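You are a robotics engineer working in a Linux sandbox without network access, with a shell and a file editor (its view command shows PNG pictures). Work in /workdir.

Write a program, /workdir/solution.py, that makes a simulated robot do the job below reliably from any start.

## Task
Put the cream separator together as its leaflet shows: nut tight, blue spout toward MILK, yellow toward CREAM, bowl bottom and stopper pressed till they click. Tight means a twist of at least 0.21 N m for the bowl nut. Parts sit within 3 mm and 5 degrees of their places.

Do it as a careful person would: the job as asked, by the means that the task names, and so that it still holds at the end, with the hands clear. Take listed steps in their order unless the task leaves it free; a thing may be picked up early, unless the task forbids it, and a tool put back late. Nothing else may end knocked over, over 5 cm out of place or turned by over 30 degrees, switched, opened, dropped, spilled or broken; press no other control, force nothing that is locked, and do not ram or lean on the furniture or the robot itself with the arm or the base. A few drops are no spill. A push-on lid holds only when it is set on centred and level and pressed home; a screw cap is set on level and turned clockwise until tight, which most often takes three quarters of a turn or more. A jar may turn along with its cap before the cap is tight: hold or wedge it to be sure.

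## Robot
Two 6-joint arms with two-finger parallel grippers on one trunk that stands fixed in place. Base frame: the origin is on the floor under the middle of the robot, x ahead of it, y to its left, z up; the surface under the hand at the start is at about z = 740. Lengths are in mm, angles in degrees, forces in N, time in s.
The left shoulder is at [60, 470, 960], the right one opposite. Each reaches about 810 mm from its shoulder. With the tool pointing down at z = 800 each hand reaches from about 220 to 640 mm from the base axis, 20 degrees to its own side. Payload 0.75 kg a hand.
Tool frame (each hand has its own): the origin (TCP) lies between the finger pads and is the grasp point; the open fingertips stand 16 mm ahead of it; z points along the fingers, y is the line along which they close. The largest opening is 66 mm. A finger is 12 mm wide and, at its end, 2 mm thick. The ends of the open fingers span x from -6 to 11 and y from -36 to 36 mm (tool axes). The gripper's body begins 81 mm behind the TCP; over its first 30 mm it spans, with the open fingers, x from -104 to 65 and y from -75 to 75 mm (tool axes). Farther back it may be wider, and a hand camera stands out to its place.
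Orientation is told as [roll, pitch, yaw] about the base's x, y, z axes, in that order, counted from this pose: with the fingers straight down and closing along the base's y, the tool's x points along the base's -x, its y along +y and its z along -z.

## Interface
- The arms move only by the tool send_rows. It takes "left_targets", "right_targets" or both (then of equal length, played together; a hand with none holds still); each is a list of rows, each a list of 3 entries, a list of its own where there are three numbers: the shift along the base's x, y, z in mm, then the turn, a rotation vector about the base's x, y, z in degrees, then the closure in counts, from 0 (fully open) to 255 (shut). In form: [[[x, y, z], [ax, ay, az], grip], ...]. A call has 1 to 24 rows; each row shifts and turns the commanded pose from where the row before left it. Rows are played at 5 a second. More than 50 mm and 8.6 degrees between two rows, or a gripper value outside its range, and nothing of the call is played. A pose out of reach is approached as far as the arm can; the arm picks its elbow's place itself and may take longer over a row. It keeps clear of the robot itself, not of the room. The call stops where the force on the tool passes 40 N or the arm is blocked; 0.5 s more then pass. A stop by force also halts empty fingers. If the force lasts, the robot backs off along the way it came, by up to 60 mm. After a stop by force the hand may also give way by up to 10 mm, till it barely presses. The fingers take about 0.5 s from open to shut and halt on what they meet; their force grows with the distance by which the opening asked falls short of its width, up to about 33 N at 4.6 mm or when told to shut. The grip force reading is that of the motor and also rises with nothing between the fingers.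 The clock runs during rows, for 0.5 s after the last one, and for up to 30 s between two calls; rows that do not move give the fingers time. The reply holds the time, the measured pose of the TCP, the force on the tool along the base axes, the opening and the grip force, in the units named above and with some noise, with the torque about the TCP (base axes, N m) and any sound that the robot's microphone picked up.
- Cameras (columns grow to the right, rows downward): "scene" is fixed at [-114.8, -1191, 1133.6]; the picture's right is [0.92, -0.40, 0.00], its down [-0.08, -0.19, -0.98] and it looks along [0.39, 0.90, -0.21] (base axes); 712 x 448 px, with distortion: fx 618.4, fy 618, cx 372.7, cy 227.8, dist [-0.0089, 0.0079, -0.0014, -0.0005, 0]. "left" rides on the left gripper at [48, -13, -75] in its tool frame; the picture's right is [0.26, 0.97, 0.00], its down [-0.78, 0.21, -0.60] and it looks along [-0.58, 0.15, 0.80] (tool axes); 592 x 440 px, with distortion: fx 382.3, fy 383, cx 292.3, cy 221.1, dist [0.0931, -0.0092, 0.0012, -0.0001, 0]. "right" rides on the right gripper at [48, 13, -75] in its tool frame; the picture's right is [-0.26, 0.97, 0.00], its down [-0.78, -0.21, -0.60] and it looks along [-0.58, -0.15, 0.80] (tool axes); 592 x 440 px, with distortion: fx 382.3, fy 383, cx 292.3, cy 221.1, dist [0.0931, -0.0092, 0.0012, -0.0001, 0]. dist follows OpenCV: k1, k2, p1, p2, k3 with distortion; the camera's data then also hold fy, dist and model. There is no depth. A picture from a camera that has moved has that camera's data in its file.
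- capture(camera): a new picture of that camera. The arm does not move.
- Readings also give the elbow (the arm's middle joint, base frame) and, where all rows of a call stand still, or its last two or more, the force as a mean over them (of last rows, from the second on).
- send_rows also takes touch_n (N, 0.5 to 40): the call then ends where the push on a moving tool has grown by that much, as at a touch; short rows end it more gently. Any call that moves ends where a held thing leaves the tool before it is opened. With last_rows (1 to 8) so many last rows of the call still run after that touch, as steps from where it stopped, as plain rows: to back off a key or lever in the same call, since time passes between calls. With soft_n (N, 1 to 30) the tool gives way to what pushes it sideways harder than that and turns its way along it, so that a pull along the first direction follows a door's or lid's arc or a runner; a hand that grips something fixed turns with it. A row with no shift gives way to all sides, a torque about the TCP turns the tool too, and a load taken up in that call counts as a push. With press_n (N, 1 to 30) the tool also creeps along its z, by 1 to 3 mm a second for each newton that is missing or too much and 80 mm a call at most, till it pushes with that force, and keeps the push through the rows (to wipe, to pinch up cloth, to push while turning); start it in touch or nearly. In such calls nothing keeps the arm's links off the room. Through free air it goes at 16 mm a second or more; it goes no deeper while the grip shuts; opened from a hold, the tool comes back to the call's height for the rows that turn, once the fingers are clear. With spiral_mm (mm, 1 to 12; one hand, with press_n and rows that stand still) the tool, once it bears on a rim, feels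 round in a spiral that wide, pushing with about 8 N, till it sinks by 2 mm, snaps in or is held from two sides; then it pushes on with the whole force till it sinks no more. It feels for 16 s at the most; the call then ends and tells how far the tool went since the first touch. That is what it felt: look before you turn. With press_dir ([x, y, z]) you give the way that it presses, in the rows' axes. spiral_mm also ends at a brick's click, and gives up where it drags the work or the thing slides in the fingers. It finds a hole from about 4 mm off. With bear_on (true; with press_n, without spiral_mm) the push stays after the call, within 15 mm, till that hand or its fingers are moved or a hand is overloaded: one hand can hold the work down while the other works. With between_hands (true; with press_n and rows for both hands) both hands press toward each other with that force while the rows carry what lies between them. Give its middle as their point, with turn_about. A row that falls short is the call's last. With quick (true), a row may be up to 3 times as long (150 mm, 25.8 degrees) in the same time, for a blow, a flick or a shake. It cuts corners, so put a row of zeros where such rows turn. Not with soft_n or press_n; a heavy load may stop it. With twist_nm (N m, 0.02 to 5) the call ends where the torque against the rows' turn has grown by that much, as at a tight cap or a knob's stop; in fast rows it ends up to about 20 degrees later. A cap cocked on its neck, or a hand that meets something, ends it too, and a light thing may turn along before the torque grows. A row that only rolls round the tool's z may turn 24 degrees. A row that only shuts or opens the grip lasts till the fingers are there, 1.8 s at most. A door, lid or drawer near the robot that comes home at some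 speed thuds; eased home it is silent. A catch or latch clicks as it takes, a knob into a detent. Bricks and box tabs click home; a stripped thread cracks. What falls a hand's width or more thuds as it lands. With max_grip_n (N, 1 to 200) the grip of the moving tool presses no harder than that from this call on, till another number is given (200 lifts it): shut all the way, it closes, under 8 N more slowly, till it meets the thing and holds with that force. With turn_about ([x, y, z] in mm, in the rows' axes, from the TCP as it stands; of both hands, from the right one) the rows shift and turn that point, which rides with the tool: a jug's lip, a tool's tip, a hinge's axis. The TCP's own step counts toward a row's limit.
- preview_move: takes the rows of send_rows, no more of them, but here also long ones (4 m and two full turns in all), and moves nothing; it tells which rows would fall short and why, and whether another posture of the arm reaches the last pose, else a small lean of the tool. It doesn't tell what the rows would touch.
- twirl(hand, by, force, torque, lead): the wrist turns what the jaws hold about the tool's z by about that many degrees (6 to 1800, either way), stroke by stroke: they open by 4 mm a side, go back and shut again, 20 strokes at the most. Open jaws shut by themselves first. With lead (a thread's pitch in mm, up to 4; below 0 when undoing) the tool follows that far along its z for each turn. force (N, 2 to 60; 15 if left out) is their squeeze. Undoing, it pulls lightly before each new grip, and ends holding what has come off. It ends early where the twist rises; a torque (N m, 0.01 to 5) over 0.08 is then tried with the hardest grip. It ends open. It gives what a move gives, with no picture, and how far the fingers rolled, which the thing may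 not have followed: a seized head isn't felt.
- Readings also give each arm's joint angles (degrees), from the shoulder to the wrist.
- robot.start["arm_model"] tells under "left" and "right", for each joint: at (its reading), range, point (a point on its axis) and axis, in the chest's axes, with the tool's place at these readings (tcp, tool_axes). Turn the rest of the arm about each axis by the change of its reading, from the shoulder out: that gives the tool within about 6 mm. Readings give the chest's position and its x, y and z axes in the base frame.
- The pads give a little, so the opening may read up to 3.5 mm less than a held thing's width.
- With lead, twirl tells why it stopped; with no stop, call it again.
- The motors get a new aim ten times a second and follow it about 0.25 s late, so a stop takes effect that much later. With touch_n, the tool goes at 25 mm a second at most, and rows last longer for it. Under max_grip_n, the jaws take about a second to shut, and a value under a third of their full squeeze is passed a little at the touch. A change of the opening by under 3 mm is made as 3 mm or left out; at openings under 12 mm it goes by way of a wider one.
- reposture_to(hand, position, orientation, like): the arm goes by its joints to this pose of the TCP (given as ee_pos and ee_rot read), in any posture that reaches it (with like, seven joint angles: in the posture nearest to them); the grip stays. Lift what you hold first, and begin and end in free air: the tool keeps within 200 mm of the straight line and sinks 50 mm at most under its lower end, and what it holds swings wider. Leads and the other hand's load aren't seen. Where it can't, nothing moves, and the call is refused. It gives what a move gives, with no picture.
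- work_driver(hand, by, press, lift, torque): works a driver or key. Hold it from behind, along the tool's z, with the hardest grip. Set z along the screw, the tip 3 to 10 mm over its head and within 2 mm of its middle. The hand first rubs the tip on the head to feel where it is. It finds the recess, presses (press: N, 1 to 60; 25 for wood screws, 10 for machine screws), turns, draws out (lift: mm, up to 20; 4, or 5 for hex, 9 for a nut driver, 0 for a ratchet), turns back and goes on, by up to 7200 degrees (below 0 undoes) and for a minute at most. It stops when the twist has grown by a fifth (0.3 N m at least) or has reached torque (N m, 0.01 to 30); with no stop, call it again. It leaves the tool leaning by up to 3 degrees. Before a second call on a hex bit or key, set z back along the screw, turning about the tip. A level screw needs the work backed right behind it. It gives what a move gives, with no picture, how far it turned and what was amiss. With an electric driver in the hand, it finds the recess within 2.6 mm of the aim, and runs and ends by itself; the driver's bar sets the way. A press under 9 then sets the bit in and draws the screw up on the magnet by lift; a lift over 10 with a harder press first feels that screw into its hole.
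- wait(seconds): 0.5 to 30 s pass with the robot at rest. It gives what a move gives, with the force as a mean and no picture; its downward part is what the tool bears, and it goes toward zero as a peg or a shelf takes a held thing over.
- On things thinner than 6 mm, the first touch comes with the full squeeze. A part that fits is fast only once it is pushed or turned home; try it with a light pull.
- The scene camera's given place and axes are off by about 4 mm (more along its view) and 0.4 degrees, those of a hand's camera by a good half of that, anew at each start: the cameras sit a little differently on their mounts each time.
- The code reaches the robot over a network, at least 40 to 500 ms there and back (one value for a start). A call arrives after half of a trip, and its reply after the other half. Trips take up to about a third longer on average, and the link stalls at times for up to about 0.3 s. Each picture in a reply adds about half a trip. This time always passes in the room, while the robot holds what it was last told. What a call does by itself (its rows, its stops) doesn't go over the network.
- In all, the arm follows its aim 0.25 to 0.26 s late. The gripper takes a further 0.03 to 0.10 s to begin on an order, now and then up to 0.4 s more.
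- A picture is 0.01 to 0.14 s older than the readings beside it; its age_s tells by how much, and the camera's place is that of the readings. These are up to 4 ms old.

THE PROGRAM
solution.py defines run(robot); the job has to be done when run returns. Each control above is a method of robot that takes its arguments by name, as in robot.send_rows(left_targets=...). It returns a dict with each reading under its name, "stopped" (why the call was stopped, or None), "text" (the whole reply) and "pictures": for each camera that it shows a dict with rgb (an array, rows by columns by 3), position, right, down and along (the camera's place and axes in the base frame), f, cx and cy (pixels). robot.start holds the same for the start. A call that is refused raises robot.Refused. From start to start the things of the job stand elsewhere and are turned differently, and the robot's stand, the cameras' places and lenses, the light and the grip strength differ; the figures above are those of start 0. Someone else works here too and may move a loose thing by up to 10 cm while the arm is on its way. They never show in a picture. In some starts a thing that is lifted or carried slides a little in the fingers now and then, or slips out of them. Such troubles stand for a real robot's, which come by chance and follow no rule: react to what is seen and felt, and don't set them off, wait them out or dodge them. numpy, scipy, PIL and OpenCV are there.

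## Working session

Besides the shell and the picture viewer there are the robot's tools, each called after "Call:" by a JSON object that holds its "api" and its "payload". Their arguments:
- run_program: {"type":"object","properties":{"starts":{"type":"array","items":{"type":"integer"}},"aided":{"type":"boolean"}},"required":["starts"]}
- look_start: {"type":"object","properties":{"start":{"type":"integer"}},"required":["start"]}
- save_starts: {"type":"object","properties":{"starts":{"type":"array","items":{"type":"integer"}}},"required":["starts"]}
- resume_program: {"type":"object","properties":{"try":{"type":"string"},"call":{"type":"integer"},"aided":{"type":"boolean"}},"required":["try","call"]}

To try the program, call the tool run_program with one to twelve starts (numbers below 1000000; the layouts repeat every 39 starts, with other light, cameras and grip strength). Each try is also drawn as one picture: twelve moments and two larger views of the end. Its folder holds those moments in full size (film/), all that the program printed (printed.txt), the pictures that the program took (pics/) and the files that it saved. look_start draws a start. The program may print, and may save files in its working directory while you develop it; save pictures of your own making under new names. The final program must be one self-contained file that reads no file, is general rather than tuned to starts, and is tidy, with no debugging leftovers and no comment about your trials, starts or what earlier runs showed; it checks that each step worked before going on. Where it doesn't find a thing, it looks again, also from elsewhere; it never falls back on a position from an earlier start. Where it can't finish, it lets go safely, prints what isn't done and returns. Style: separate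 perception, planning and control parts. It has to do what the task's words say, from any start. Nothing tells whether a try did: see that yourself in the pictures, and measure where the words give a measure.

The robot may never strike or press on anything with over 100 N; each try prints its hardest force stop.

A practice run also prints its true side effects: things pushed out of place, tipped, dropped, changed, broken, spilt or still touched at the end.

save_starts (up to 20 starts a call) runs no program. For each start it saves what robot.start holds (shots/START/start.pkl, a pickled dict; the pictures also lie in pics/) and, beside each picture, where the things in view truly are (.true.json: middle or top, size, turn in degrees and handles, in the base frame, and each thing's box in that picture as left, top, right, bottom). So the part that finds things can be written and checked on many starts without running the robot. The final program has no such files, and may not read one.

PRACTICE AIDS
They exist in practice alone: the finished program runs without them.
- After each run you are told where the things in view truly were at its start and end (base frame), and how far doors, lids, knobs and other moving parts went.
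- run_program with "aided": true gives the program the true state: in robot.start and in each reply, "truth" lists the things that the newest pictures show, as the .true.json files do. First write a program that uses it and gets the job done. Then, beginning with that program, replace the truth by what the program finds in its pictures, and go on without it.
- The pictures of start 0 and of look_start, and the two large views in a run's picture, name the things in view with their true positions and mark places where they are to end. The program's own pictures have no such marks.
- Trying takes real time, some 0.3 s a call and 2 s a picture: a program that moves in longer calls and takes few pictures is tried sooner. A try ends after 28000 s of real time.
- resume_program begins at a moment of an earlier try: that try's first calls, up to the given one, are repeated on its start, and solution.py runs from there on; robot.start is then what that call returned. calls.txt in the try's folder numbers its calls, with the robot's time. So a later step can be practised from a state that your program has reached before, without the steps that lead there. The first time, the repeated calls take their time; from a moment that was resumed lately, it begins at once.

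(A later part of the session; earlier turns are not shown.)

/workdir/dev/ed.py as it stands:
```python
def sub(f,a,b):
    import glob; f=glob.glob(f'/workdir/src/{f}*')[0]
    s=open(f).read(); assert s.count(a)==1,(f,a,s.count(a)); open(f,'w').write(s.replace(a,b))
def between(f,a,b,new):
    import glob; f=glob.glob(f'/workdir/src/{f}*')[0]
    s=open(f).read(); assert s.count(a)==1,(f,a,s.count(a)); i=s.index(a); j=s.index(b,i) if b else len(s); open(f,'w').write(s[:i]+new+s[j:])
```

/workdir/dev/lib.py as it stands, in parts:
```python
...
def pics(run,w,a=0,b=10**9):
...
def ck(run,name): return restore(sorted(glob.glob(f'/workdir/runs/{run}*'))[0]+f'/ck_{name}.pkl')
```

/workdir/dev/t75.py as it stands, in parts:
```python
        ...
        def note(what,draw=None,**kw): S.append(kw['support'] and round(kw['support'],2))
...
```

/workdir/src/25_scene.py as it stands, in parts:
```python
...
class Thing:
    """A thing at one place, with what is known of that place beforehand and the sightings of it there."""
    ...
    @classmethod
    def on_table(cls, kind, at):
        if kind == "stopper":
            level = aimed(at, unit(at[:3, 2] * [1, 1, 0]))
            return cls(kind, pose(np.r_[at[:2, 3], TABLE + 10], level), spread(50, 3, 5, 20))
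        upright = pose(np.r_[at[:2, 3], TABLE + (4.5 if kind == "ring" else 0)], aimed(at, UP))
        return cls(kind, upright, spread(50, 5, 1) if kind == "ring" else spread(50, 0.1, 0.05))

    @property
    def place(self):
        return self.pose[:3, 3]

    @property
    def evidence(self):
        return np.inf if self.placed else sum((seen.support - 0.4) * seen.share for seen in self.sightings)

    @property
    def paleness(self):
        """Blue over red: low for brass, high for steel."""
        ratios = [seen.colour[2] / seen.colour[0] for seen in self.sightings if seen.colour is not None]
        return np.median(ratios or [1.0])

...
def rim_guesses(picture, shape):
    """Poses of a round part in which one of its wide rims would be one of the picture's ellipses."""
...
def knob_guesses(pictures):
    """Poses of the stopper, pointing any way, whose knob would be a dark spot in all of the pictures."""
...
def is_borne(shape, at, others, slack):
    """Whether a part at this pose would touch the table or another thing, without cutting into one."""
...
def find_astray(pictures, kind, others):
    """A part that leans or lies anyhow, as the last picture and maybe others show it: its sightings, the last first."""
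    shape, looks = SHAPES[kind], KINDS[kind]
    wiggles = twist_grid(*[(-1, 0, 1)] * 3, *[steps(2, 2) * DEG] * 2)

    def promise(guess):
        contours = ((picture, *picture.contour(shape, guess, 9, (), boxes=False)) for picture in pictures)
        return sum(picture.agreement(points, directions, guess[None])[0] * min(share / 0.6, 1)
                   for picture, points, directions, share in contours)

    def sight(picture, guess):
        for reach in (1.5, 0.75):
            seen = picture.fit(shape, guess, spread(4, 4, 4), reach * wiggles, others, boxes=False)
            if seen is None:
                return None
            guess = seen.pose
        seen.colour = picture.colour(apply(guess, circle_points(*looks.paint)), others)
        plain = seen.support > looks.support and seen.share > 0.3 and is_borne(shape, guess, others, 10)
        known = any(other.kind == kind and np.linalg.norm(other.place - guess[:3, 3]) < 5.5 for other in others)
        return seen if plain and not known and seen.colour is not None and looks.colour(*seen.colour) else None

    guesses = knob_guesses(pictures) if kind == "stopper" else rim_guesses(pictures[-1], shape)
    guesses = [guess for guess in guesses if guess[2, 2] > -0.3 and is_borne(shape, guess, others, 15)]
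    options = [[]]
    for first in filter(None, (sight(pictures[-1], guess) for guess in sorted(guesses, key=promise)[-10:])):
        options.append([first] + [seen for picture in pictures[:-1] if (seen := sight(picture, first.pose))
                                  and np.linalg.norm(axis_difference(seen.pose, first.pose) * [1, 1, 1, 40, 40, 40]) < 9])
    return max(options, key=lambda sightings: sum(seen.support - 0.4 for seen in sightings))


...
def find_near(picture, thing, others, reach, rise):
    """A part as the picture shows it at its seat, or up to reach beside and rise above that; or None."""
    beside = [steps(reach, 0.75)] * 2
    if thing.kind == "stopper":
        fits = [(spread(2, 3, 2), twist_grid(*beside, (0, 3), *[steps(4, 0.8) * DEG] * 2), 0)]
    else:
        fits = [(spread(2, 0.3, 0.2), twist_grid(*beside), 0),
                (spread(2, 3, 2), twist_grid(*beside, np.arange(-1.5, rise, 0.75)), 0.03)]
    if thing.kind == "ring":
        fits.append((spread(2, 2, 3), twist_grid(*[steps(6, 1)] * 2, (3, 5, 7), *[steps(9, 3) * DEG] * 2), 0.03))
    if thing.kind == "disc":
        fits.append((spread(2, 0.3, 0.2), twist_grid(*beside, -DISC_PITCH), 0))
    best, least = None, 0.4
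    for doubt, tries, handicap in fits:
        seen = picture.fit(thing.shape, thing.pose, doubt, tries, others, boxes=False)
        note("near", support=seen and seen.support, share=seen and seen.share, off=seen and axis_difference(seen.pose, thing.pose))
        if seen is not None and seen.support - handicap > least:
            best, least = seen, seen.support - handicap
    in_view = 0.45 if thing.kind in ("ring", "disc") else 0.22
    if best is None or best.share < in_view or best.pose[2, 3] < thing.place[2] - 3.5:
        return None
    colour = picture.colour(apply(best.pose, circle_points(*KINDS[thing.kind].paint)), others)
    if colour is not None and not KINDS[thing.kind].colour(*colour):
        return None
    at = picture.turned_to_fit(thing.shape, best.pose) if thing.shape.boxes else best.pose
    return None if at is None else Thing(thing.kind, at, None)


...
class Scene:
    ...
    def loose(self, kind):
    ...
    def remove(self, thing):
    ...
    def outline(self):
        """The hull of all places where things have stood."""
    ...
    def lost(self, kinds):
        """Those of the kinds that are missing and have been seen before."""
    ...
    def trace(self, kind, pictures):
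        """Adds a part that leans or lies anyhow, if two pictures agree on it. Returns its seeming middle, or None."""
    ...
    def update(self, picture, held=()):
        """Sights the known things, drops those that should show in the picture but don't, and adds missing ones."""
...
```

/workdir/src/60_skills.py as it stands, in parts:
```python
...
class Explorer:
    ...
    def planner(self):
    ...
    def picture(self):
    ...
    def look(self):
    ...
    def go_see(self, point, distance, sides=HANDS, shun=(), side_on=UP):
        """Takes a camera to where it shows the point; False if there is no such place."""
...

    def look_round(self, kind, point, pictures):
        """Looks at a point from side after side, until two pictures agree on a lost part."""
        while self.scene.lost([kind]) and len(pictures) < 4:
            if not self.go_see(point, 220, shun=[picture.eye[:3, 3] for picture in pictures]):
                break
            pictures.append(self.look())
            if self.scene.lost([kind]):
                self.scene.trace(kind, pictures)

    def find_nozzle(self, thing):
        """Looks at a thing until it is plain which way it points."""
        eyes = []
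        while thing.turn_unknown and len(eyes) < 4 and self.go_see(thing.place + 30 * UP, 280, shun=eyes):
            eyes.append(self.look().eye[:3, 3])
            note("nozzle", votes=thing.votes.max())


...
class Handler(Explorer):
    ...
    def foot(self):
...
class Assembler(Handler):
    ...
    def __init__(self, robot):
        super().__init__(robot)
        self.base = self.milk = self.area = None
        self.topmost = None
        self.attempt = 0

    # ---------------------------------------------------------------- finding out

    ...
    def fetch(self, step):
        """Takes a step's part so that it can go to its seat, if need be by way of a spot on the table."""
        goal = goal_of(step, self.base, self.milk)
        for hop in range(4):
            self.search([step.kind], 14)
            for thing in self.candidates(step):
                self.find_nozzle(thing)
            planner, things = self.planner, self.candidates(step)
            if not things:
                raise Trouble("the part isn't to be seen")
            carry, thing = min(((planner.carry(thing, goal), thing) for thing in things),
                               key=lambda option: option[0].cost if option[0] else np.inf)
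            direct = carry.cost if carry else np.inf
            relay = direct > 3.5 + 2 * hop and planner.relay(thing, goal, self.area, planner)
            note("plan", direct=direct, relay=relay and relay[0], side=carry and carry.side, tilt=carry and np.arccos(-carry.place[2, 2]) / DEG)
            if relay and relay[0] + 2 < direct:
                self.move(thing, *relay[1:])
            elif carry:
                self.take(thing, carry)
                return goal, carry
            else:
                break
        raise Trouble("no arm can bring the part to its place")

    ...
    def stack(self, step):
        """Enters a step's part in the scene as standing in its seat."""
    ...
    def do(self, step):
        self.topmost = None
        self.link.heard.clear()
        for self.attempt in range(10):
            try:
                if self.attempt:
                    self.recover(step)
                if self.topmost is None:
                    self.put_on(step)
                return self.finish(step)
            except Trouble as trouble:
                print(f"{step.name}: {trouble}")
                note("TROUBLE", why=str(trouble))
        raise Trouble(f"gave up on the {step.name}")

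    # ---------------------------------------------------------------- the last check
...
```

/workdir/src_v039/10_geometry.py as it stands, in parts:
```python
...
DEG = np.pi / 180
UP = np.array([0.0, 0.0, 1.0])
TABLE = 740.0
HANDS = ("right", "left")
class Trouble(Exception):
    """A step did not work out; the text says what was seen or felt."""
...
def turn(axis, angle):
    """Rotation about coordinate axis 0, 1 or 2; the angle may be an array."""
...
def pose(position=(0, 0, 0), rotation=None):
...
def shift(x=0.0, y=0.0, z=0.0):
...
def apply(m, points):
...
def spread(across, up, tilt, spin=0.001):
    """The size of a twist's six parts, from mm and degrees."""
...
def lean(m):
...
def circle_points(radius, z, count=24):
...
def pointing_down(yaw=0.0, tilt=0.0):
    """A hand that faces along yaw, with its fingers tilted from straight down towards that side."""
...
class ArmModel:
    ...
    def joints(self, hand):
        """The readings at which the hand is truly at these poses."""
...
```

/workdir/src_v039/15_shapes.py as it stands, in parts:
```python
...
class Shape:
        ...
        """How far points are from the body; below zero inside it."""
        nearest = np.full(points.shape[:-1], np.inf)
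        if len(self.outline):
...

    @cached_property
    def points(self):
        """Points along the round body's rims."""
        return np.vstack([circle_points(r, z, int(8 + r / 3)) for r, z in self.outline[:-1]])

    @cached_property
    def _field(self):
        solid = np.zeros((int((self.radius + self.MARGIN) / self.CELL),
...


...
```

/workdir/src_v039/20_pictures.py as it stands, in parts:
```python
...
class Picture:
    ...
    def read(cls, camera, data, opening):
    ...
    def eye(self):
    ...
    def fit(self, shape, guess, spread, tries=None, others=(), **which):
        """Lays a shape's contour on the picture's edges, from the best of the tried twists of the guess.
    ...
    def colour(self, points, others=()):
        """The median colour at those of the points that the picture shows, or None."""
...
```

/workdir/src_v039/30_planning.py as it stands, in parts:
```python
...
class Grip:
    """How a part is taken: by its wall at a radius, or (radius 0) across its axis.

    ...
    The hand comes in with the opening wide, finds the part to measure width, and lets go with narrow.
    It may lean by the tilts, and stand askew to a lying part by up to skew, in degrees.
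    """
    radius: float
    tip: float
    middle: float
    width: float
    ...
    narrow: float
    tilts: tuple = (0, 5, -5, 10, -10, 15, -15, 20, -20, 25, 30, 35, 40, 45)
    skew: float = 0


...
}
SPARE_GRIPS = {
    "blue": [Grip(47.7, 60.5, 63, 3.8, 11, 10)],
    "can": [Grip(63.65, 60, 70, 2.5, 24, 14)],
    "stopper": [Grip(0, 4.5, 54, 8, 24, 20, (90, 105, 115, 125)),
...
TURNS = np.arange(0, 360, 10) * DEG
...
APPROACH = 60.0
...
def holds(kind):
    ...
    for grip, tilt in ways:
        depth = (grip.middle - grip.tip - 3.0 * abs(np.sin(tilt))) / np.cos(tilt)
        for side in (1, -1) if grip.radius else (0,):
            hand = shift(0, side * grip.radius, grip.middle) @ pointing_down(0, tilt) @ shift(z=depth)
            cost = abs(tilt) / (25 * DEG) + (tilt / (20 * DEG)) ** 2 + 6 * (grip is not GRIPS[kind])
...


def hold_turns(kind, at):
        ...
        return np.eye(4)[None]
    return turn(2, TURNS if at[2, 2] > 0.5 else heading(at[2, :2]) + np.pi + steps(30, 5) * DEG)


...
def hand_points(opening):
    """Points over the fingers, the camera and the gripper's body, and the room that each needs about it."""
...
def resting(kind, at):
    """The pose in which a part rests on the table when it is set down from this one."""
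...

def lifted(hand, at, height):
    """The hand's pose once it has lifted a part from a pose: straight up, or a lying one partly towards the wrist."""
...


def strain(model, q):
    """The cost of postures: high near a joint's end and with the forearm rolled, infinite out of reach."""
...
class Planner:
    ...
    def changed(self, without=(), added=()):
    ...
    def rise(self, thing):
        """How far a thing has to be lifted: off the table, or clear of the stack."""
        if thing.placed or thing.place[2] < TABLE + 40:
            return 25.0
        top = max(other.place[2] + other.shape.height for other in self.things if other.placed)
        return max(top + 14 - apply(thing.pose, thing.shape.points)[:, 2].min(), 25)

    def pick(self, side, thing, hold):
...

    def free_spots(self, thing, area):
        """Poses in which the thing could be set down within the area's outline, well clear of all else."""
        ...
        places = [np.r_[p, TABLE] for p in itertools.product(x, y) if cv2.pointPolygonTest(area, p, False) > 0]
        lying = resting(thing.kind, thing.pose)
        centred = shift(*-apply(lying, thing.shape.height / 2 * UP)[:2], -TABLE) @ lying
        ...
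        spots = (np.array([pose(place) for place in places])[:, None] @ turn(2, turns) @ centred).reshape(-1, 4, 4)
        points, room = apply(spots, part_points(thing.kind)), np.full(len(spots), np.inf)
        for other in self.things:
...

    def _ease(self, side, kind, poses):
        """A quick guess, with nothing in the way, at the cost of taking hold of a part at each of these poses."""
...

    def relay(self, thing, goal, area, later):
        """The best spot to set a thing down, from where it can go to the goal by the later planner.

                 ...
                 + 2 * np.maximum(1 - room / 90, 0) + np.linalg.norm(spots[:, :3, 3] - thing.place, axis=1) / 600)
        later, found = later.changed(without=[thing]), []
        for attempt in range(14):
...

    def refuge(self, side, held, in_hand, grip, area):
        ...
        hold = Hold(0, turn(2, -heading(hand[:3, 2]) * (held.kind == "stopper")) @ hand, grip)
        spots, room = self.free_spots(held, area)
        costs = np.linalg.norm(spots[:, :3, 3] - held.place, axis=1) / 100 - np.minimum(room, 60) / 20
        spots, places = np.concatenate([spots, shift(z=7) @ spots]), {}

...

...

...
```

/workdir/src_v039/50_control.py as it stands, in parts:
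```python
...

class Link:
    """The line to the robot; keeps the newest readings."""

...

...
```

View /workdir/pics/a.png

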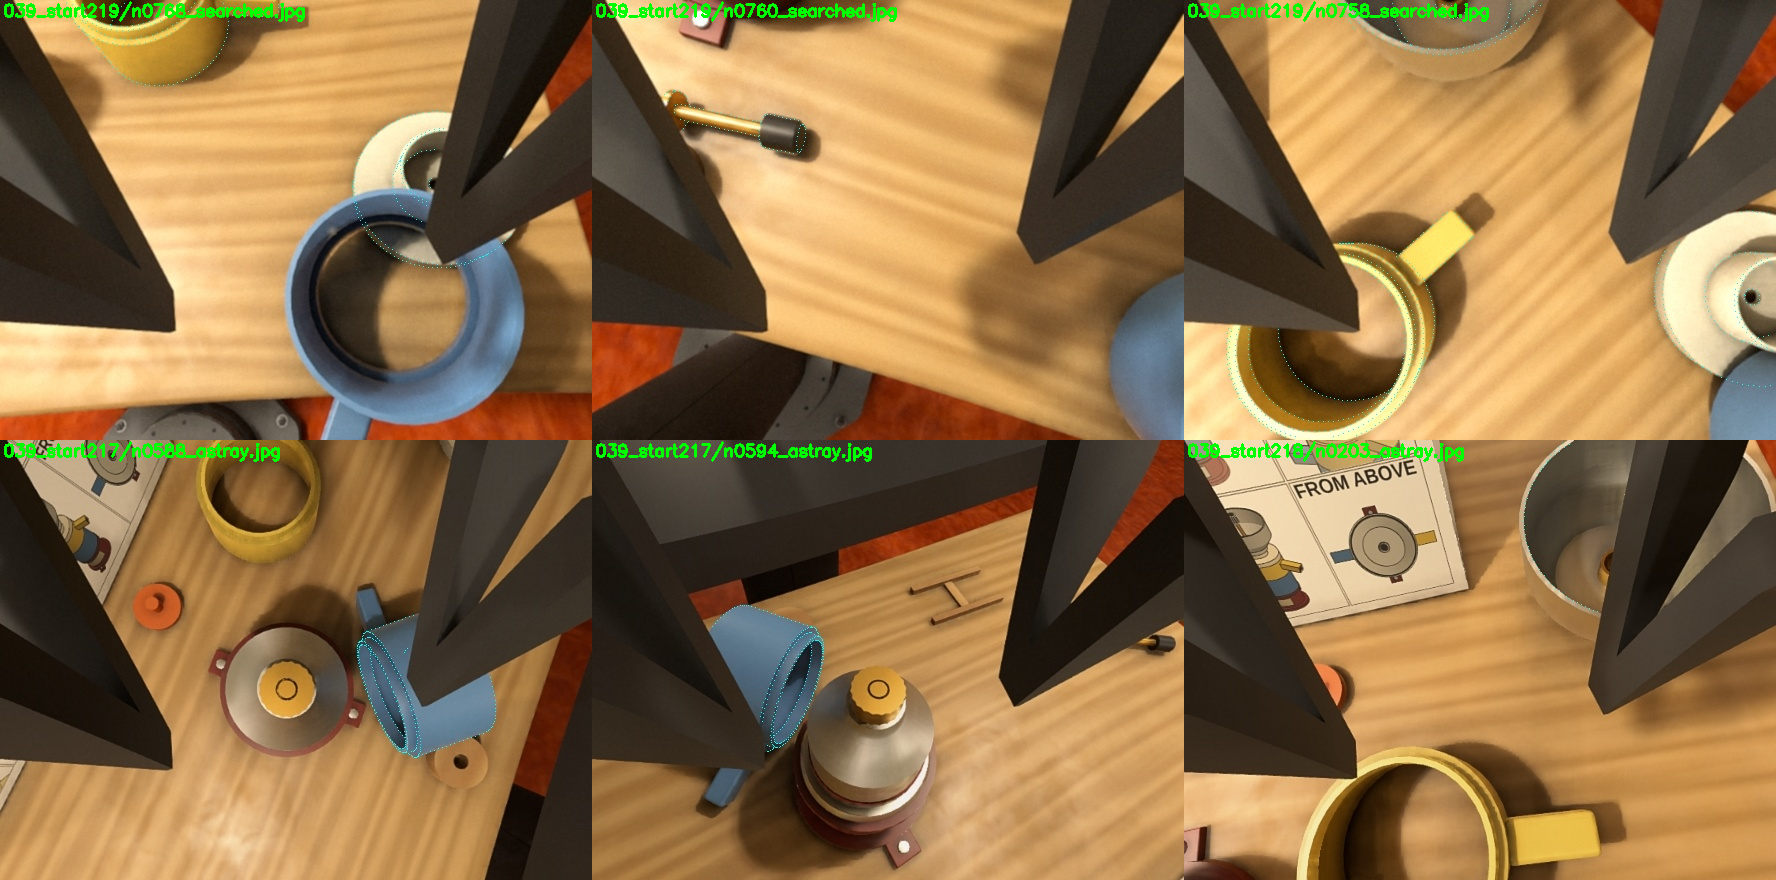

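```bash
cd /workdir; grep -n "DROP\|TROUBLE\|reply" runs/039_start214/notes.txt | cut -c1-170;  awk -F'[][]' '$2>=505 && $2<=560' runs/039_start214/notes.txt | cut -c1-200 | grep -v "^\[[0-9]*\] \(down\|room\)" | head -60; grep "misfit\|misses\|====" runs/039_start213/notes.txt | cut -c1-230 | tail -26
```

```text
17:[51] DROP kind=bottom at=[ 421.37 -204.88   84.89] axis=[-0.  0.  1.] base=[ 420.82 -204.89]
18:[54] TROUBLE why=dropped by the test
52:[103] reply heard=snap
184:[310] DROP kind=hood at=[341.06 -22.24   0.02] axis=[-0. -0.  1.] base=[ 420.91 -205.06]
185:[313] TROUBLE why=dropped by the test
274:[489] reply stopped=stopped in row 17 (right hand): the torque grew by the amount asked; the commanded pose is now the measured one
289:[516] TROUBLE why=the part doesn't show in its seat
303:[528] reply stopped=stopped in row 3 (right hand): the torque grew by the amount asked; the commanded pose is now the measured one
318:[554] TROUBLE why=the part doesn't show in its seat
332:[566] reply stopped=stopped in row 2 (right hand): the torque grew by the amount asked; the commanded pose is now the measured one
353:[603] DROP kind=blue at=[ 407.63 -319.19  160.81] axis=[-0.3  -0.08  0.95] base=[ 420.89 -205.28]
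354:[604] reply heard=thud
355:[606] TROUBLE why=dropped by the test
411:[655] TROUBLE why=the part isn't to be seen
488:[751] TROUBLE why=the fingers closed to 8.3 mm
505:[773] TROUBLE why=the fingers closed to 8.6 mm
554:[842] DROP kind=chamber at=[ 421.96 -204.65  166.99] axis=[-0. -0.  1.] base=[ 421.55 -205.12]
555:[845] TROUBLE why=dropped by the test
565:[871] reply stopped=stopped in row 5 (right hand): the held thing left the tool; the commanded pose is now the measured one
566:[871] TROUBLE why=the right arm: stopped in row 5 (right hand): the held thing left the tool; the commanded pose is now the measured one
620:[948] DROP kind=can at=[ 593.57 -481.9   111.39] axis=[-0.1   0.    0.99] base=[ 421.53 -205.11]
621:[949] reply heard=thud
622:[951] TROUBLE why=dropped by the test
661:[1007] DROP kind=stopper at=[458.76 -37.04  84.71] axis=[-0.75  0.48  0.46] base=[ 421.53 -205.12]
662:[1010] TROUBLE why=dropped by the test
691:[1067] reply heard=snap
[505] nip twists=[0.   0.12 0.21 0.26 0.33 0.31 0.29 0.31 0.4 ] idle=0.03
[512] near support=0.61 share=0.93 off=[ 0.56 -0.1   0.1   0.04 -0.04  0.  ]
[512] near support=0.60 share=0.93 off=[ 0.67 -0.08  0.36  0.52 -0.58  0.  ]
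[512] seated off=None
[514] near support=0.54 share=0.95 off=[ 0.27 -0.65 -0.14 -0.01 -0.01  0.  ]
[514] near support=0.64 share=0.68 off=[ 1.23 -0.96 -2.08 -0.22 -0.25  0.  ]
[514] seated off=[ 1.23 -0.96 -2.08 -0.22 -0.25  0.  ]
[516] near support=0.55 share=0.95 off=[ 0.33 -0.54 -0.2   0.02 -0.02  0.  ]
[516] near support=0.64 share=0.65 off=[ 0.1  -1.7  -2.83  0.47  0.19 -0.  ]
[516] seated off=[ 0.1  -1.7  -2.83  0.47  0.19  0.  ]
[516] TROUBLE why=the part doesn't show in its seat
[518] near support=0.53 share=0.95 off=[ 0.27 -0.59 -0.2   0.01 -0.02  0.  ]
[518] near support=0.64 share=0.66 off=[ 0.04 -1.84 -3.    0.31  0.02 -0.  ]
[518] seated off=[ 0.04 -1.84 -3.    0.31  0.02  0.  ]
[520] near support=0.52 share=0.95 off=[ 0.4  -0.77 -0.11 -0.01 -0.02  0.  ]
[520] near support=0.60 share=0.73 off=[ 0.99 -0.56 -1.31 -0.15 -0.39  0.  ]
[520] seated off=[ 0.99 -0.56 -1.31 -0.15 -0.39 -0.  ]
[521] near support=0.53 share=0.95 off=[ 0.32 -0.64 -0.09 -0.   -0.03  0.  ]
[521] near support=0.63 share=0.74 off=[ 0.95 -0.38 -1.22  0.15 -0.52  0.  ]
[521] seated off=[ 0.95 -0.38 -1.22  0.15 -0.52 -0.  ]
[521] stroke side=right sweep=180.00 tilt=0.00
[526] near support=0.45 share=0.94 off=[ 0.69 -0.14 -0.12 -0.   -0.08  0.  ]
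[526] near support=0.47 share=0.90 off=[ 0.76  0.13 -0.44  0.55 -0.69  0.  ]
[526] seated off=[ 0.69 -0.14 -0.12 -0.   -0.08  0.  ]
[528] reply stopped=stopped in row 3 (right hand): the torque grew by the amount asked; the commanded pose is now the measured one
[528] turned twist=-0.31 snug=True f=[-1.6  0.4 -0.6] z=147.09
[533] near support=0.47 share=0.94 off=[ 0.76 -0.27  0.13 -0.06 -0.08  0.  ]
[533] near support=0.48 share=0.94 off=[ 0.85 -0.47  0.27 -0.65 -0.41  0.  ]
[533] seated off=[ 0.76 -0.27  0.13 -0.06 -0.08  0.  ]
[543] nip twists=[0.   0.15 0.1  0.02 0.24 0.32 0.31 0.26 0.31 0.36] idle=0.06
[550] near support=0.56 share=0.93 off=[ 0.47  0.04  0.08  0.06  0.   -0.  ]
[550] near support=0.58 share=0.93 off=[ 0.47  0.21  0.21  1.07  0.06 -0.  ]
[550] seated off=None
[552] near support=0.55 share=0.95 off=[ 0.28 -0.55 -0.15 -0.    0.    0.  ]
[552] near support=0.67 share=0.69 off=[ 1.33 -0.67 -2.21  0.37 -0.28  0.  ]
[552] seated off=[ 1.33 -0.67 -2.21  0.37 -0.28  0.  ]
[554] near support=0.53 share=0.94 off=[ 0.31 -0.72 -0.19  0.01 -0.02  0.  ]
[554] near support=0.64 share=0.65 off=[ 0.07 -1.9  -2.85  0.23 -0.19  0.  ]
[554] seated off=[ 0.07 -1.9  -2.85  0.23 -0.19  0.  ]
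[554] TROUBLE why=the part doesn't show in its seat
[556] near support=0.54 share=0.94 off=[ 0.67 -0.65 -0.19  0.01 -0.01  0.  ]
[556] near support=0.63 share=0.67 off=[ 0.43 -1.78 -2.75  0.45  0.05 -0.  ]
[556] seated off=[ 0.43 -1.78 -2.75  0.45  0.05 -0.  ]
[558] near support=0.45 share=0.95 off=[ 0.34 -1.01 -0.05 -0.06 -0.    0.  ]
[558] near support=0.62 share=0.74 off=[ 1.33 -0.31 -1.9  -0.27 -0.76  0.  ]
[558] seated off=[ 1.33 -0.31 -1.9  -0.27 -0.76 -0.  ]
[559] near support=0.47 share=0.95 off=[ 0.4  -1.02 -0.07 -0.06 -0.    0.  ]
[559] near support=0.62 share=0.68 off=[ 1.75 -0.23 -2.47  0.18 -0.74  0.  ]
[559] seated off=[ 1.75 -0.23 -2.47  0.18 -0.74 -0.  ]
[559] stroke side=right sweep=180.00 tilt=0.00
[203] ==== second steel disc 
[255] ==== third steel disc 
[311] ==== brass disc 
[421] ==== bowl hood 
[480] ==== bowl nut 
[623] ==== blue spout 
[653] misfit share=0.38 off=[ 1.08 -0.37  0.07 -0.01 -0.06  0.75]
[653] ==== yellow spout 
[685] misfit share=0.38 off=[ 0.1   1.13  0.11  0.13 -0.01  0.  ]
[685] ==== float chamber 
[711] misfit share=0.78 off=[-1.88  1.42 -0.    0.05 -0.04 -0.  ]
[714] misfit share=0.78 off=[-1.75  1.54  0.01  0.04 -0.05  0.  ]
[714] ==== float 
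[743] misfit share=1.40 off=[-4.19 -0.31  0.49 -0.04 -0.12  0.  ]
[776] misfit share=1.02 off=[-2.61  1.57  0.27  0.06 -0.06  0.  ]
[808] misfit share=1.65 off=[-4.32  2.41  0.23  0.01 -0.11  0.  ]
[838] misfit share=1.12 off=[-3.36 -0.18  0.62  0.17 -0.06  0.  ]
[870] misfit share=0.89 off=[-1.24  2.38  0.39  0.06 -0.09  0.  ]
[870] ==== milk can 
[898] misfit share=1.08 off=[-2.95  1.32  0.09  0.16 -0.16 -0.  ]
[928] misfit share=1.36 off=[-3.16  2.58 -0.23  0.22 -0.15  0.  ]
[959] misfit share=1.10 off=[-1.87  2.71 -0.12  0.26 -0.18  0.  ]
[991] misfit share=0.58 off=[-1.04  1.39 -0.33  0.21 -0.15  0.  ]
[991] ==== stopper 
[1036] misses blue=[-0.86  0.25  0.25] yellow=[-2.46  1.19  0.5 ] chamber=[-3.    0.45  0.  ] float=[-1.84  1.03  0.  ] can=[-3.37 -0.33  0.  ]
[1067] misses blue=[-0.56  0.24  0.5 ] yellow=[-1.12  1.09  0.25] chamber=[-1.49  0.13  0.  ] float=[-0.34  0.7   0.  ] can=[-1.51  0.6   0.  ]
```

```bash
cd /workdir; python - <<'E'
exec(open('dev/ed.py').read())
between('25','    best, least = None, 0.4\n','    in_view = ','''    sightings = [picture.fit(thing.shape, thing.pose, doubt, tries, others, boxes=False) for doubt, tries, _ in fits]
    if sightings[0] is None:
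        return None
    scores = [seen.support * min(seen.share / sightings[0].share, 1) - handicap if seen else 0
              for seen, (_, _, handicap) in zip(sightings, fits)]
    note("near", s=[seen and (round(seen.support, 2), round(seen.share, 2), (seen.pose - thing.pose)[:3, 3].round(1)) for seen in sightings])
    best = sightings[np.argmax(scores)]
''')
sub('25','    if best is None or best.share < in_view','    if max(scores) < 0.4 or best.share < in_view')
E
awk -F'[][]' '$2>=603 && $2<=790' runs/039_start214/notes.txt | cut -c1-200 | grep -v "^\[[0-9]*\] \(down\|near\|searched\|in \)" | head -100
```

```text
[603] DROP kind=blue at=[ 407.63 -319.19  160.81] axis=[-0.3  -0.08  0.95] base=[ 420.89 -205.28]
[604] reply heard=thud
[606] TROUBLE why=dropped by the test
[613] seated off=None
[615] seated off=None
[617] seated off=None
[617] search missing=['blue'] spot=[ 380. -320.  745.]
[619] astray s=[]
[619] search missing=['blue'] spot=[ 430. -420.  745.]
[621] astray s=[]
[623] astray s=[]
[625] astray s=[(0.58, array([ 412., -392.,  796.]), array([-0.45, -0.89,  0.  ]))]
[627] astray s=[]
[629] astray s=[]
[629] search missing=['blue'] spot=[ 430. -520.  745.]
[631] astray s=[]
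[631] search missing=['blue'] spot=[ 280. -245.  745.]
[633] astray s=[]
[633] search missing=['blue'] spot=[255. -70. 745.]
[635] astray s=[]
[635] search missing=['blue'] spot=[ 280. -445.  745.]
[637] astray s=[]
[637] search missing=['blue'] spot=[ 555. -345.  745.]
[639] astray s=[]
[639] search missing=['blue'] spot=[380. 180. 745.]
[642] astray s=[]
[642] search missing=['blue'] spot=[ 605. -470.  745.]
[645] astray s=[]
[645] search missing=['blue'] spot=[330.  30. 745.]
[647] astray s=[]
[647] search missing=['blue'] spot=[505.  55. 745.]
[649] astray s=[]
[649] search missing=['blue'] spot=[ 530. -145.  745.]
[651] astray s=[]
[651] search missing=['blue'] spot=[ 480. -595.  745.]
[653] astray s=[]
[653] search missing=['blue'] spot=[ 330. -645.  745.]
[655] astray s=[]
[655] TROUBLE why=the part isn't to be seen
[657] seated off=None
[659] seated off=None
[661] seated off=None
[661] search missing=['blue'] spot=[ 355. -270.  745.]
[663] astray s=[]
[663] search missing=['blue'] spot=[ 505. -145.  745.]
[665] astray s=[]
[667] astray s=[]
[669] astray s=[]
[671] astray s=[]
[673] astray s=[(0.6, array([ 411., -393.,  795.]), array([-0.46, -0.89,  0.  ]))]
[673] search missing=['blue'] spot=[555. -70. 745.]
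[675] astray s=[]
[675] search missing=['blue'] spot=[ 580. -345.  745.]
[677] astray s=[]
[677] search missing=['blue'] spot=[ 480. -470.  745.]
[679] astray s=[]
[679] search missing=['blue'] spot=[405.  80. 745.]
[682] astray s=[]
[682] search missing=['blue'] spot=[280.   5. 745.]
[684] astray s=[]
[684] search missing=['blue'] spot=[ 255. -320.  745.]
[687] astray s=[]
[687] search missing=['blue'] spot=[505. 155. 745.]
[690] astray s=[]
[690] search missing=['blue'] spot=[ 305. -445.  745.]
[693] astray s=[(0.63, array([ 411., -393.,  796.]), array([-0.45, -0.89,  0.  ]))]
[695] astray s=[]
[697] astray s=[(0.6, array([ 412., -393.,  796.]), array([-0.45, -0.89, -0.  ])), (0.63, array([ 411., -393.,  796.]), array([-0.45, -0.89,  0.  ])), (0.79, array([ 411., -393.,  795.]), array([-0.45
[699] nozzle votes=0.65
[699] plan direct=4.74 relay=4.79 side=right tilt=25.00
[701] before grip there=True fresh=True s=0.61 share=0.42 off=[-0.08 -0.07 -0.3  -0.04  0.02 -0.  ] votes=0.65
[704] before grip there=True fresh=True s=0.63 share=0.32 off=[-0.12 -0.08 -0.21 -0.    0.   -0.  ] votes=0.65
[707] at grip miss=[-0.13 -1.11  0.53 -0.08  0.16 -0.01]
[708] closed miss=[-0.87 -0.07 -0.7   0.19 -0.09  0.18] opening=2.90 width=3.80 f=[ 0.7 -0.4  2.1]
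[716] held scores=[0.14 0.39] moved=[ -7.67   5.69 -19.7  -13.62   6.89   5.93]
[719] held scores=[0.7  0.66] moved=[-2.65  1.28  4.13  0.64  0.8  -0.  ]
[725] held scores=[0.34 0.26] moved=[ 0.57  0.21  1.02  0.11 -0.69  0.  ]
[730] entry miss=[ 0.64 -0.28  0.54 -0.16 -0.02 -0.06] f=[ 1.9  2.5 -1.8]
[739] seated off=None
[742] seated off=[ 0.21 -0.47  0.09  0.07  0.11 -2.5 ]
[742] misfit share=0.50 off=[ 0.21 -0.47  0.09  0.07  0.11 -2.5 ]
[742] checkpoint step9 call=742 t=1905.28
[742] ==== yellow spout 
[742] plan direct=0.04 relay=False side=right tilt=0.00
[744] before grip there=True fresh=True s=0.68 share=0.43 off=[ 0.02 -0.   -0.   -0.    0.    1.75] votes=6.65
[747] before grip there=True fresh=True s=0.60 share=0.26 off=[-0.04  0.03 -0.    0.    0.   -0.  ] votes=6.68
[750] at grip miss=[-0.06 -0.23 -0.8  -0.13 -0.15  0.16]
[751] closed miss=[-0.7  -0.72 -2.1  -0.35  0.14  0.26] opening=8.30 width=3.80 f=[ 1.1 -0.4  5.1]
[751] TROUBLE why=the fingers closed to 8.3 mm
[758] seated off=None
[760] seated off=None
[762] seated off=None
[762] search missing=['yellow'] spot=[ 480. -270.  745.]
[764] plan direct=0.04 relay=False side=right tilt=0.00
[766] before grip there=True fresh=True s=0.66 share=0.42 off=[ 0.2   0.   -0.01  0.   -0.01 -0.  ] votes=1.17
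[769] before grip there=True fresh=True s=0.60 share=0.27 off=[0.06 0.01 0.   0.   0.   0.  ] votes=1.70
[772] at grip miss=[ 0.19  0.42 -0.64  0.04  0.01 -0.17]
[773] closed miss=[ 0.61  0.39 -1.53  0.15 -0.18 -0.15] opening=8.60 width=3.80 f=[0.5 0.4 7. ]
[773] TROUBLE why=the fingers closed to 8.6 mm
[780] seated off=None
```

```bash
cd /workdir; python - <<'E'
exec(open('dev/ed.py').read())
# --- perception
sub('15','''    @cached_property
    def _field(self):''','''    @cached_property
    def skin(self):
        """Points over the round body's faces."""
        return np.vstack([circle_points(r, z, int(8 + r / 3)) for r, z in (self.outline[:-1] + self.outline[1:]) / 2])

    @cached_property
    def _field(self):''')
sub('25','''        seen.colour = picture.colour(apply(guess, circle_points(*looks.paint)), others)
        plain''','''        paint = circle_points(*looks.paint) if kind == "stopper" else shape.skin
        seen.colour = picture.colour(apply(guess, paint), [*others, Thing(kind, guess, None)])
        plain''')
sub('25','''    guesses = knob_guesses(pictures) if kind == "stopper" else rim_guesses(pictures[-1], shape)
    guesses = [guess for guess in guesses if guess[2, 2] > -0.3 and is_borne(shape, guess, others, 15)]
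''','''    guesses = knob_guesses(pictures) if kind == "stopper" else (g for p in pictures for g in rim_guesses(p, shape))
    guesses = [g for g in guesses if (g[2, 2] > -0.5 or shape.boxes) and is_borne(shape, g, others, 15)]
''')
sub('25','''    @property
    def evidence(self):''','''    @property
    def lowest(self):
        return apply(self.pose, self.shape.points)[:, 2].min()

    @property
    def evidence(self):''')
sub('25','''        upright = pose(np.r_[at[:2, 3], TABLE + (4.5''','''        if lean(at) > 60 * DEG:
            return cls(kind, at, spread(50, 3, 5))
        upright = pose(np.r_[at[:2, 3], TABLE + (4.5''')
# --- search
between('60','''    def look_round(self''','    def find_nozzle','''    def look_round(self, kind, point, pictures):
        """Looks at a point, or where a lost part then seems to be, from side after side until two pictures agree."""
        views = 4
        while self.scene.lost([kind]) and len(pictures) < views:
            if not self.go_see(point, 220, shun=[picture.eye[:3, 3] for picture in pictures]):
                break
            pictures.append(self.look())
            if self.scene.lost([kind]) and (lead := self.scene.trace(kind, pictures[-4:])) is not None:
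                point, views = lead, min(max(views, len(pictures) + 2), 6)

''')
# --- grips
sub('30','''    It may lean by the tilts, and stand askew to a lying part by up to skew, in degrees.
''','''    It may lean by the tilts, and stand askew to a lying part by up to skew, in degrees.
    Where tip is above middle, the hand comes from the part's foot.
''')
sub('30','25, 30, 35, 40, 45)\n','25, 30, 35, 40, 45, 50, 55)\n')
sub('30','''SPARE_GRIPS = {
    "blue": [Grip(47.7, 60.5, 63, 3.8, 11, 10)],
''','''BY_THE_FOOT = Grip(53.2, 12, 4, 3.4, 20, 14, (0, 15, -15, 30, -30, 45))
SPARE_GRIPS = {
    "bottom": [Grip(0, 42, 54, 19.8, 44, 36, (65, 75, 85))],
    "blue": [Grip(47.7, 60.5, 63, 3.8, 11, 10), BY_THE_FOOT],
    "yellow": [BY_THE_FOOT],
''')
sub('30','''        depth = (grip.middle - grip.tip - 3.0 * abs(np.sin(tilt))) / np.cos(tilt)
''','''        depth = min((abs(grip.middle - grip.tip) - 3.0 * abs(np.sin(tilt))) / np.cos(tilt), 14)
        facing = turn(0, np.pi * (grip.tip > grip.middle)) @ pointing_down(0, tilt)
''')
sub('30','grip.middle) @ pointing_down(0, tilt) @ shift(z=depth)','grip.middle) @ facing @ shift(z=depth)')
sub('30','''    return turn(2, TURNS if at[2, 2] > 0.5 else heading''','''    return turn(2, np.arange(0, 360, 5) * DEG if at[2, 2] > 0.5 else heading''')
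sub('30','''def lifted(''','''ON_ITS_SIDE = shift(z=TABLE + 54.9) @ turn(1, np.pi / 2) @ turn(2, np.array([66, -66]) * DEG)


def lifted(''')
sub('30','''        if thing.placed or thing.place[2] < TABLE + 40:''','''        if thing.placed or thing.lowest < TABLE + 35:''')
sub('30','top + 14 - apply(thing.pose, thing.shape.points)[:, 2].min(), 25)','top + 14 - thing.lowest, 25)')
sub('30','''    def free_spots(self, thing, area):''','''    def free_spots(self, thing, area, on_side=False):''')
between('30','        lying = resting(thing.kind, thing.pose)','        points, room = apply(spots','''        rests = ON_ITS_SIDE if on_side else [resting(thing.kind, thing.pose)]
        centred = [shift(*-apply(rest, thing.shape.height / 2 * UP)[:2], -TABLE) @ rest for rest in rests]
        turns = TURNS[::3] if thing.shape.boxes or thing.kind == "stopper" else np.zeros(1)
        turned = (turn(2, turns)[:, None] @ centred).reshape(-1, 4, 4)
        spots = (np.array([pose(place) for place in places])[:, None] @ turned).reshape(-1, 4, 4)
''')
between('30','    def relay(self','        later, found = later.changed','''    def _ease_with(self, kind, poses, other_end):
        """The same for either arm, with the best of the holds for which the plan at the carry's other end works."""
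        ease = np.full(len(poses), np.inf)
        for side in HANDS:
            model, costs = self.cameras[side].model, [hold.cost + other_end(side, hold)[1] for hold in holds(kind)]
            for index in np.argsort(costs)[:min(np.isfinite(costs).sum(), 120):2]:
                hands = poses @ holds(kind)[index].hand
                clear = apply(hands, hand_points(20)[0][::5])[..., 2].min(axis=1) > TABLE + 25
                strains = strain(model, model.joints(np.stack([hands, hands @ shift(z=-APPROACH)]))).max(axis=0)
                ease = np.minimum(ease, np.where(clear, costs[index] + strains, np.inf))
        return ease

    def relay(self, thing, goal, area, later, on_side=False):
        """The best spot to set a thing down, from where it can go to the goal by the later planner.

        With on_side, a fallen spout is laid so that its lip can be reached.
        Returns the cost of both ways, the spot and the carry to it; or None.
        """
        spots, room = self.changed(added=later.things).free_spots(thing, area, on_side)
        if on_side:
            guess = (self._ease_with(thing.kind, spots, lambda side, hold: self.pick(side, thing, hold))
                     + self._ease_with(thing.kind, spots, lambda side, hold: later.place(side, thing.kind, goal, hold)))
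        else:
            ease = {side: self._ease(side, thing.kind, spots) for side in HANDS}
            ends = [thing.pose] if thing.kind == "stopper" else [thing.pose, goal.pose]
            guess = sum(np.min([ease[side] + self._ease(side, thing.kind, end[None]) for side in HANDS], axis=0)
                        for end in ends) + (thing.kind == "stopper") * np.minimum(*ease.values())
        guess += 2 * np.maximum(1 - room / 90, 0) + np.linalg.norm(spots[:, :3, 3] - thing.place, axis=1) / 600
''')
sub('30','''        spots, room = self.free_spots(held, area)
''','''        spots, room = self.free_spots(held, area, grip is BY_THE_FOOT)
''')
sub('60','''            note("plan", direct''','''            if not carry and not relay and thing.shape.boxes and lean(thing.pose) > 45 * DEG:
                relay = planner.relay(thing, goal, self.area, planner, on_side=True)
            note("plan", direct''')
sub('60','''                raise Trouble("the part isn't to be seen")''','''                raise Impasse("the part isn't to be seen")''')
sub('60','''        raise Trouble("no arm can bring the part to its place")''','''        raise Impasse("no arm can bring the part to its place")''')
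sub('50','''class Link:''','''class Impasse(Trouble):
    """A trouble that another attempt is not likely to overcome."""


class Link:''')
sub('60','''        self.topmost = None
        self.link.heard.clear()
        for self.attempt in range(10):
''','''        self.topmost, self.attempt = None, 0
        self.link.heard.clear()
        while self.attempt < 10:
''')
sub('60','''                note("TROUBLE", why=str(trouble))
        raise Trouble(f"gave up''','''                note("TROUBLE", why=str(trouble))
                self.attempt += 4 if isinstance(trouble, Impasse) else 1
        raise Trouble(f"gave up''')
E
cat dev/t68.py dev/e16.py
cat > dev/t77.py <<'E'
from lib import *
for run,k,a,b,kind in (('039_start217',8,576,596,'blue'),('039_start219',8,756,800,'blue'),('039_start214',8,613,632,'blue'),('039_start218',0,90,125,'bottom')):
    w=ck(run,f'step{k}'); w.scene.remove(w.scene.loose(kind)[0])
    P=pics(run,w,a,b); L=[]
    for n,p in P.items():
        t0=time.time(); w.scene.update(p); L.append(p)
        if w.scene.loose(kind): print('upright?'); break
        s=find_astray(L[-4:],kind,w.scene.things)
        print(run,n,[(round(x.support,2),x.pose[:3,3].round(),x.pose[:3,2].round(2)) for x in s],round(time.time()-t0),flush=True)
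E
cd dev; export OMP_NUM_THREADS=1; python t77.py
```

```text
from lib import *
ims=[];lab=[]
for run,k,a in (('037_start196',9,674),('037_start199',8,762),('037_start201',1,83),('026_start88',1,156),('037_start198',13,750))[int(sys.argv[1]):int(sys.argv[2])]:
    w=ck(run,f'step{k}'); kind=STEPS[k].kind
    P=pics(run,w,a,a+(24 if k<13 else 60))
    others=[t for t in w.scene.things if t.kind!=kind]; N=list(P)
    for i,n in enumerate(N):
        t=time.time(); F=find_astray([P[m] for m in N[max(i-2,0):i+1]],kind,others); t=time.time()-t
        print(run,n,len(P[n].cones),'%.1fs'%t,*['| s%.2f sh%.2f'%(s.support,s.share)+str((s.pose[:3,3]-[0,0,740]).round(0))+str(s.pose[:3,2].round(2)) for s in F],flush=True)


def after_slip(robot,run,k,side,n,last):
    import glob
    w=restore(sorted(glob.glob(f'/workdir/runs/{run}*'))[0]+f'/ck_step{k}.pkl',robot); step=STEPS[k]; DEV.calls=n
    for a in w.arms.values(): a.lose_count()
    w.side=side; w.grip=GRIPS[step.kind]; w.topmost=None; w.arm.grip=255
    w.scene.remove(w.scene.loose(step.kind)[0]); w._set_load((step.kind,np.eye(4)))
    try:
        w.recover(step)
        for step in STEPS[k:last+1]: w.do(step)
    except Trouble as t: print(t)
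    w.stand_back()
def run(robot): after_slip(robot,'037_start201',1,'right',76,1)
039_start217 576 [(0.8, array([ 297., -167.,  795.]), array([0.76, 0.65, 0.  ]))] 2
039_start217 578 [] 2
039_start217 580 [(0.64, array([ 297., -166.,  795.]), array([0.76, 0.65, 0.  ])), (0.79, array([ 297., -167.,  795.]), array([0.76, 0.65, 0.  ]))] 4
039_start217 582 [(0.83, array([ 297., -167.,  795.]), array([ 0.76,  0.65, -0.  ])), (0.8, array([ 297., -167.,  795.]), array([0.76, 0.65, 0.  ])), (0.64, array([ 297., -167.,  795.]), array([0.76, 0.65, 0.  ]))] 5
039_start217 585 [] 3
039_start217 588 [(0.67, array([ 297., -166.,  795.]), array([ 0.76,  0.65, -0.  ])), (0.64, array([ 297., -166.,  795.]), array([0.76, 0.65, 0.  ])), (0.83, array([ 297., -167.,  795.]), array([ 0.76,  0.65, -0.  ]))] 4
039_start217 590 [(0.64, array([ 297., -167.,  795.]), array([0.77, 0.64, 0.01])), (0.78, array([ 297., -166.,  795.]), array([0.77, 0.64, 0.  ])), (0.64, array([ 297., -166.,  795.]), array([0.77, 0.64, 0.  ]))] 5
039_start217 592 [(0.72, array([ 297., -166.,  794.]), array([0.77, 0.64, 0.01])), (0.65, array([ 297., -166.,  795.]), array([ 0.77,  0.64, -0.  ])), (0.65, array([ 297., -167.,  795.]), array([0.77, 0.64, 0.  ]))] 5
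039_start217 594 [(0.69, array([ 297., -166.,  796.]), array([ 0.77,  0.64, -0.  ])), (0.66, array([ 297., -166.,  795.]), array([ 0.77,  0.64, -0.  ])), (0.66, array([ 297., -167.,  795.]), array([0.77, 0.64, 0.  ])), (0.75, array([ 297., -166.,  794.]), array([0.77, 0.64, 0.  ]))] 6
039_start217 596 [(0.87, array([ 297., -166.,  796.]), array([0.77, 0.64, 0.  ])), (0.67, array([ 297., -167.,  795.]), array([0.77, 0.64, 0.  ])), (0.76, array([ 297., -166.,  795.]), array([0.77, 0.64, 0.  ])), (0.69, array([ 297., -166.,  796.]), array([ 0.77,  0.64, -0.  ]))] 5
039_start219 756 [] 2
039_start219 758 [] 2
039_start219 760 [] 3
039_start219 762 [] 5
039_start219 765 [] 2
039_start219 768 [(0.61, array([ 278., -371.,  812.]), array([ 0.13, -0.08, -0.99]))] 3
039_start219 771 [] 3
039_start219 773 [] 1
039_start219 776 [] 2
039_start219 778 [] 1
039_start219 781 [] 1
039_start219 783 [] 1
039_start219 785 [] 0
039_start219 787 [] 0
039_start219 789 [] 3
039_start219 791 [] 3
039_start219 793 [] 3
039_start219 795 [] 4
039_start219 797 [] 5
039_start219 799 [] 5
039_start214 613 [] 2
039_start214 615 [] 1
039_start214 617 [] 3
039_start214 619 [] 4
039_start214 621 [(0.78, array([ 412., -393.,  795.]), array([-0.46, -0.89, -0.  ])), (0.64, array([ 411., -393.,  794.]), array([-0.46, -0.89, -0.  ]))] 3
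039_start214 623 [(0.56, array([ 411., -394.,  792.]), array([-0.46, -0.89, -0.  ])), (0.64, array([ 411., -393.,  794.]), array([-0.46, -0.89, -0.  ])), (0.77, array([ 412., -393.,  795.]), array([-0.46, -0.89, -0.  ]))] 5
039_start214 625 [(0.56, array([ 412., -391.,  797.]), array([-0.44, -0.9 ,  0.  ])), (0.63, array([ 412., -392.,  796.]), array([-0.45, -0.9 ,  0.  ])), (0.74, array([ 411., -394.,  794.]), array([-0.45, -0.89,  0.02]))] 5
039_start214 627 [(0.58, array([ 411., -393.,  795.]), array([-0.45, -0.89, -0.  ])), (0.82, array([ 412., -393.,  795.]), array([-0.45, -0.89,  0.01])), (0.56, array([ 411., -393.,  795.]), array([-0.45, -0.89, -0.  ])), (0.58, array([ 412., -392.,  796.]), array([-0.45, -0.89,  0.  ]))] 6
039_start214 629 [] 6
039_start214 631 [(0.65, array([ 411., -394.,  797.]), array([-0.45, -0.9 , -0.01])), (0.58, array([ 411., -391.,  796.]), array([-0.45, -0.9 , -0.  ]))] 5
039_start218 96 [(0.68, array([393.,  27., 782.]), array([-0.32,  0.85, -0.41]))] 2
039_start218 98 [(0.75, array([393.,  28., 782.]), array([-0.31,  0.85, -0.42])), (0.67, array([393.,  27., 782.]), array([-0.32,  0.85, -0.41]))] 2
039_start218 100 [] 2
039_start218 102 [(0.75, array([393.,  27., 782.]), array([-0.32,  0.85, -0.41])), (0.68, array([393.,  27., 782.]), array([-0.32,  0.85, -0.41])), (0.74, array([393.,  28., 782.]), array([-0.32,  0.85, -0.41]))] 3
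039_start218 104 [] 3
039_start218 106 [(0.76, array([394.,  28., 783.]), array([-0.33,  0.85, -0.41])), (0.74, array([394.,  27., 782.]), array([-0.32,  0.85, -0.41]))] 3
039_start218 108 [] 3
039_start218 110 [(0.79, array([393.,  28., 782.]), array([-0.31,  0.85, -0.42])), (0.76, array([394.,  28., 783.]), array([-0.33,  0.85, -0.41]))] 4
039_start218 112 [] 4
039_start218 114 [] 3
039_start218 117 [] 3
039_start218 120 [] 3
039_start218 123 [] 2
039_start218 125 [] 2
```

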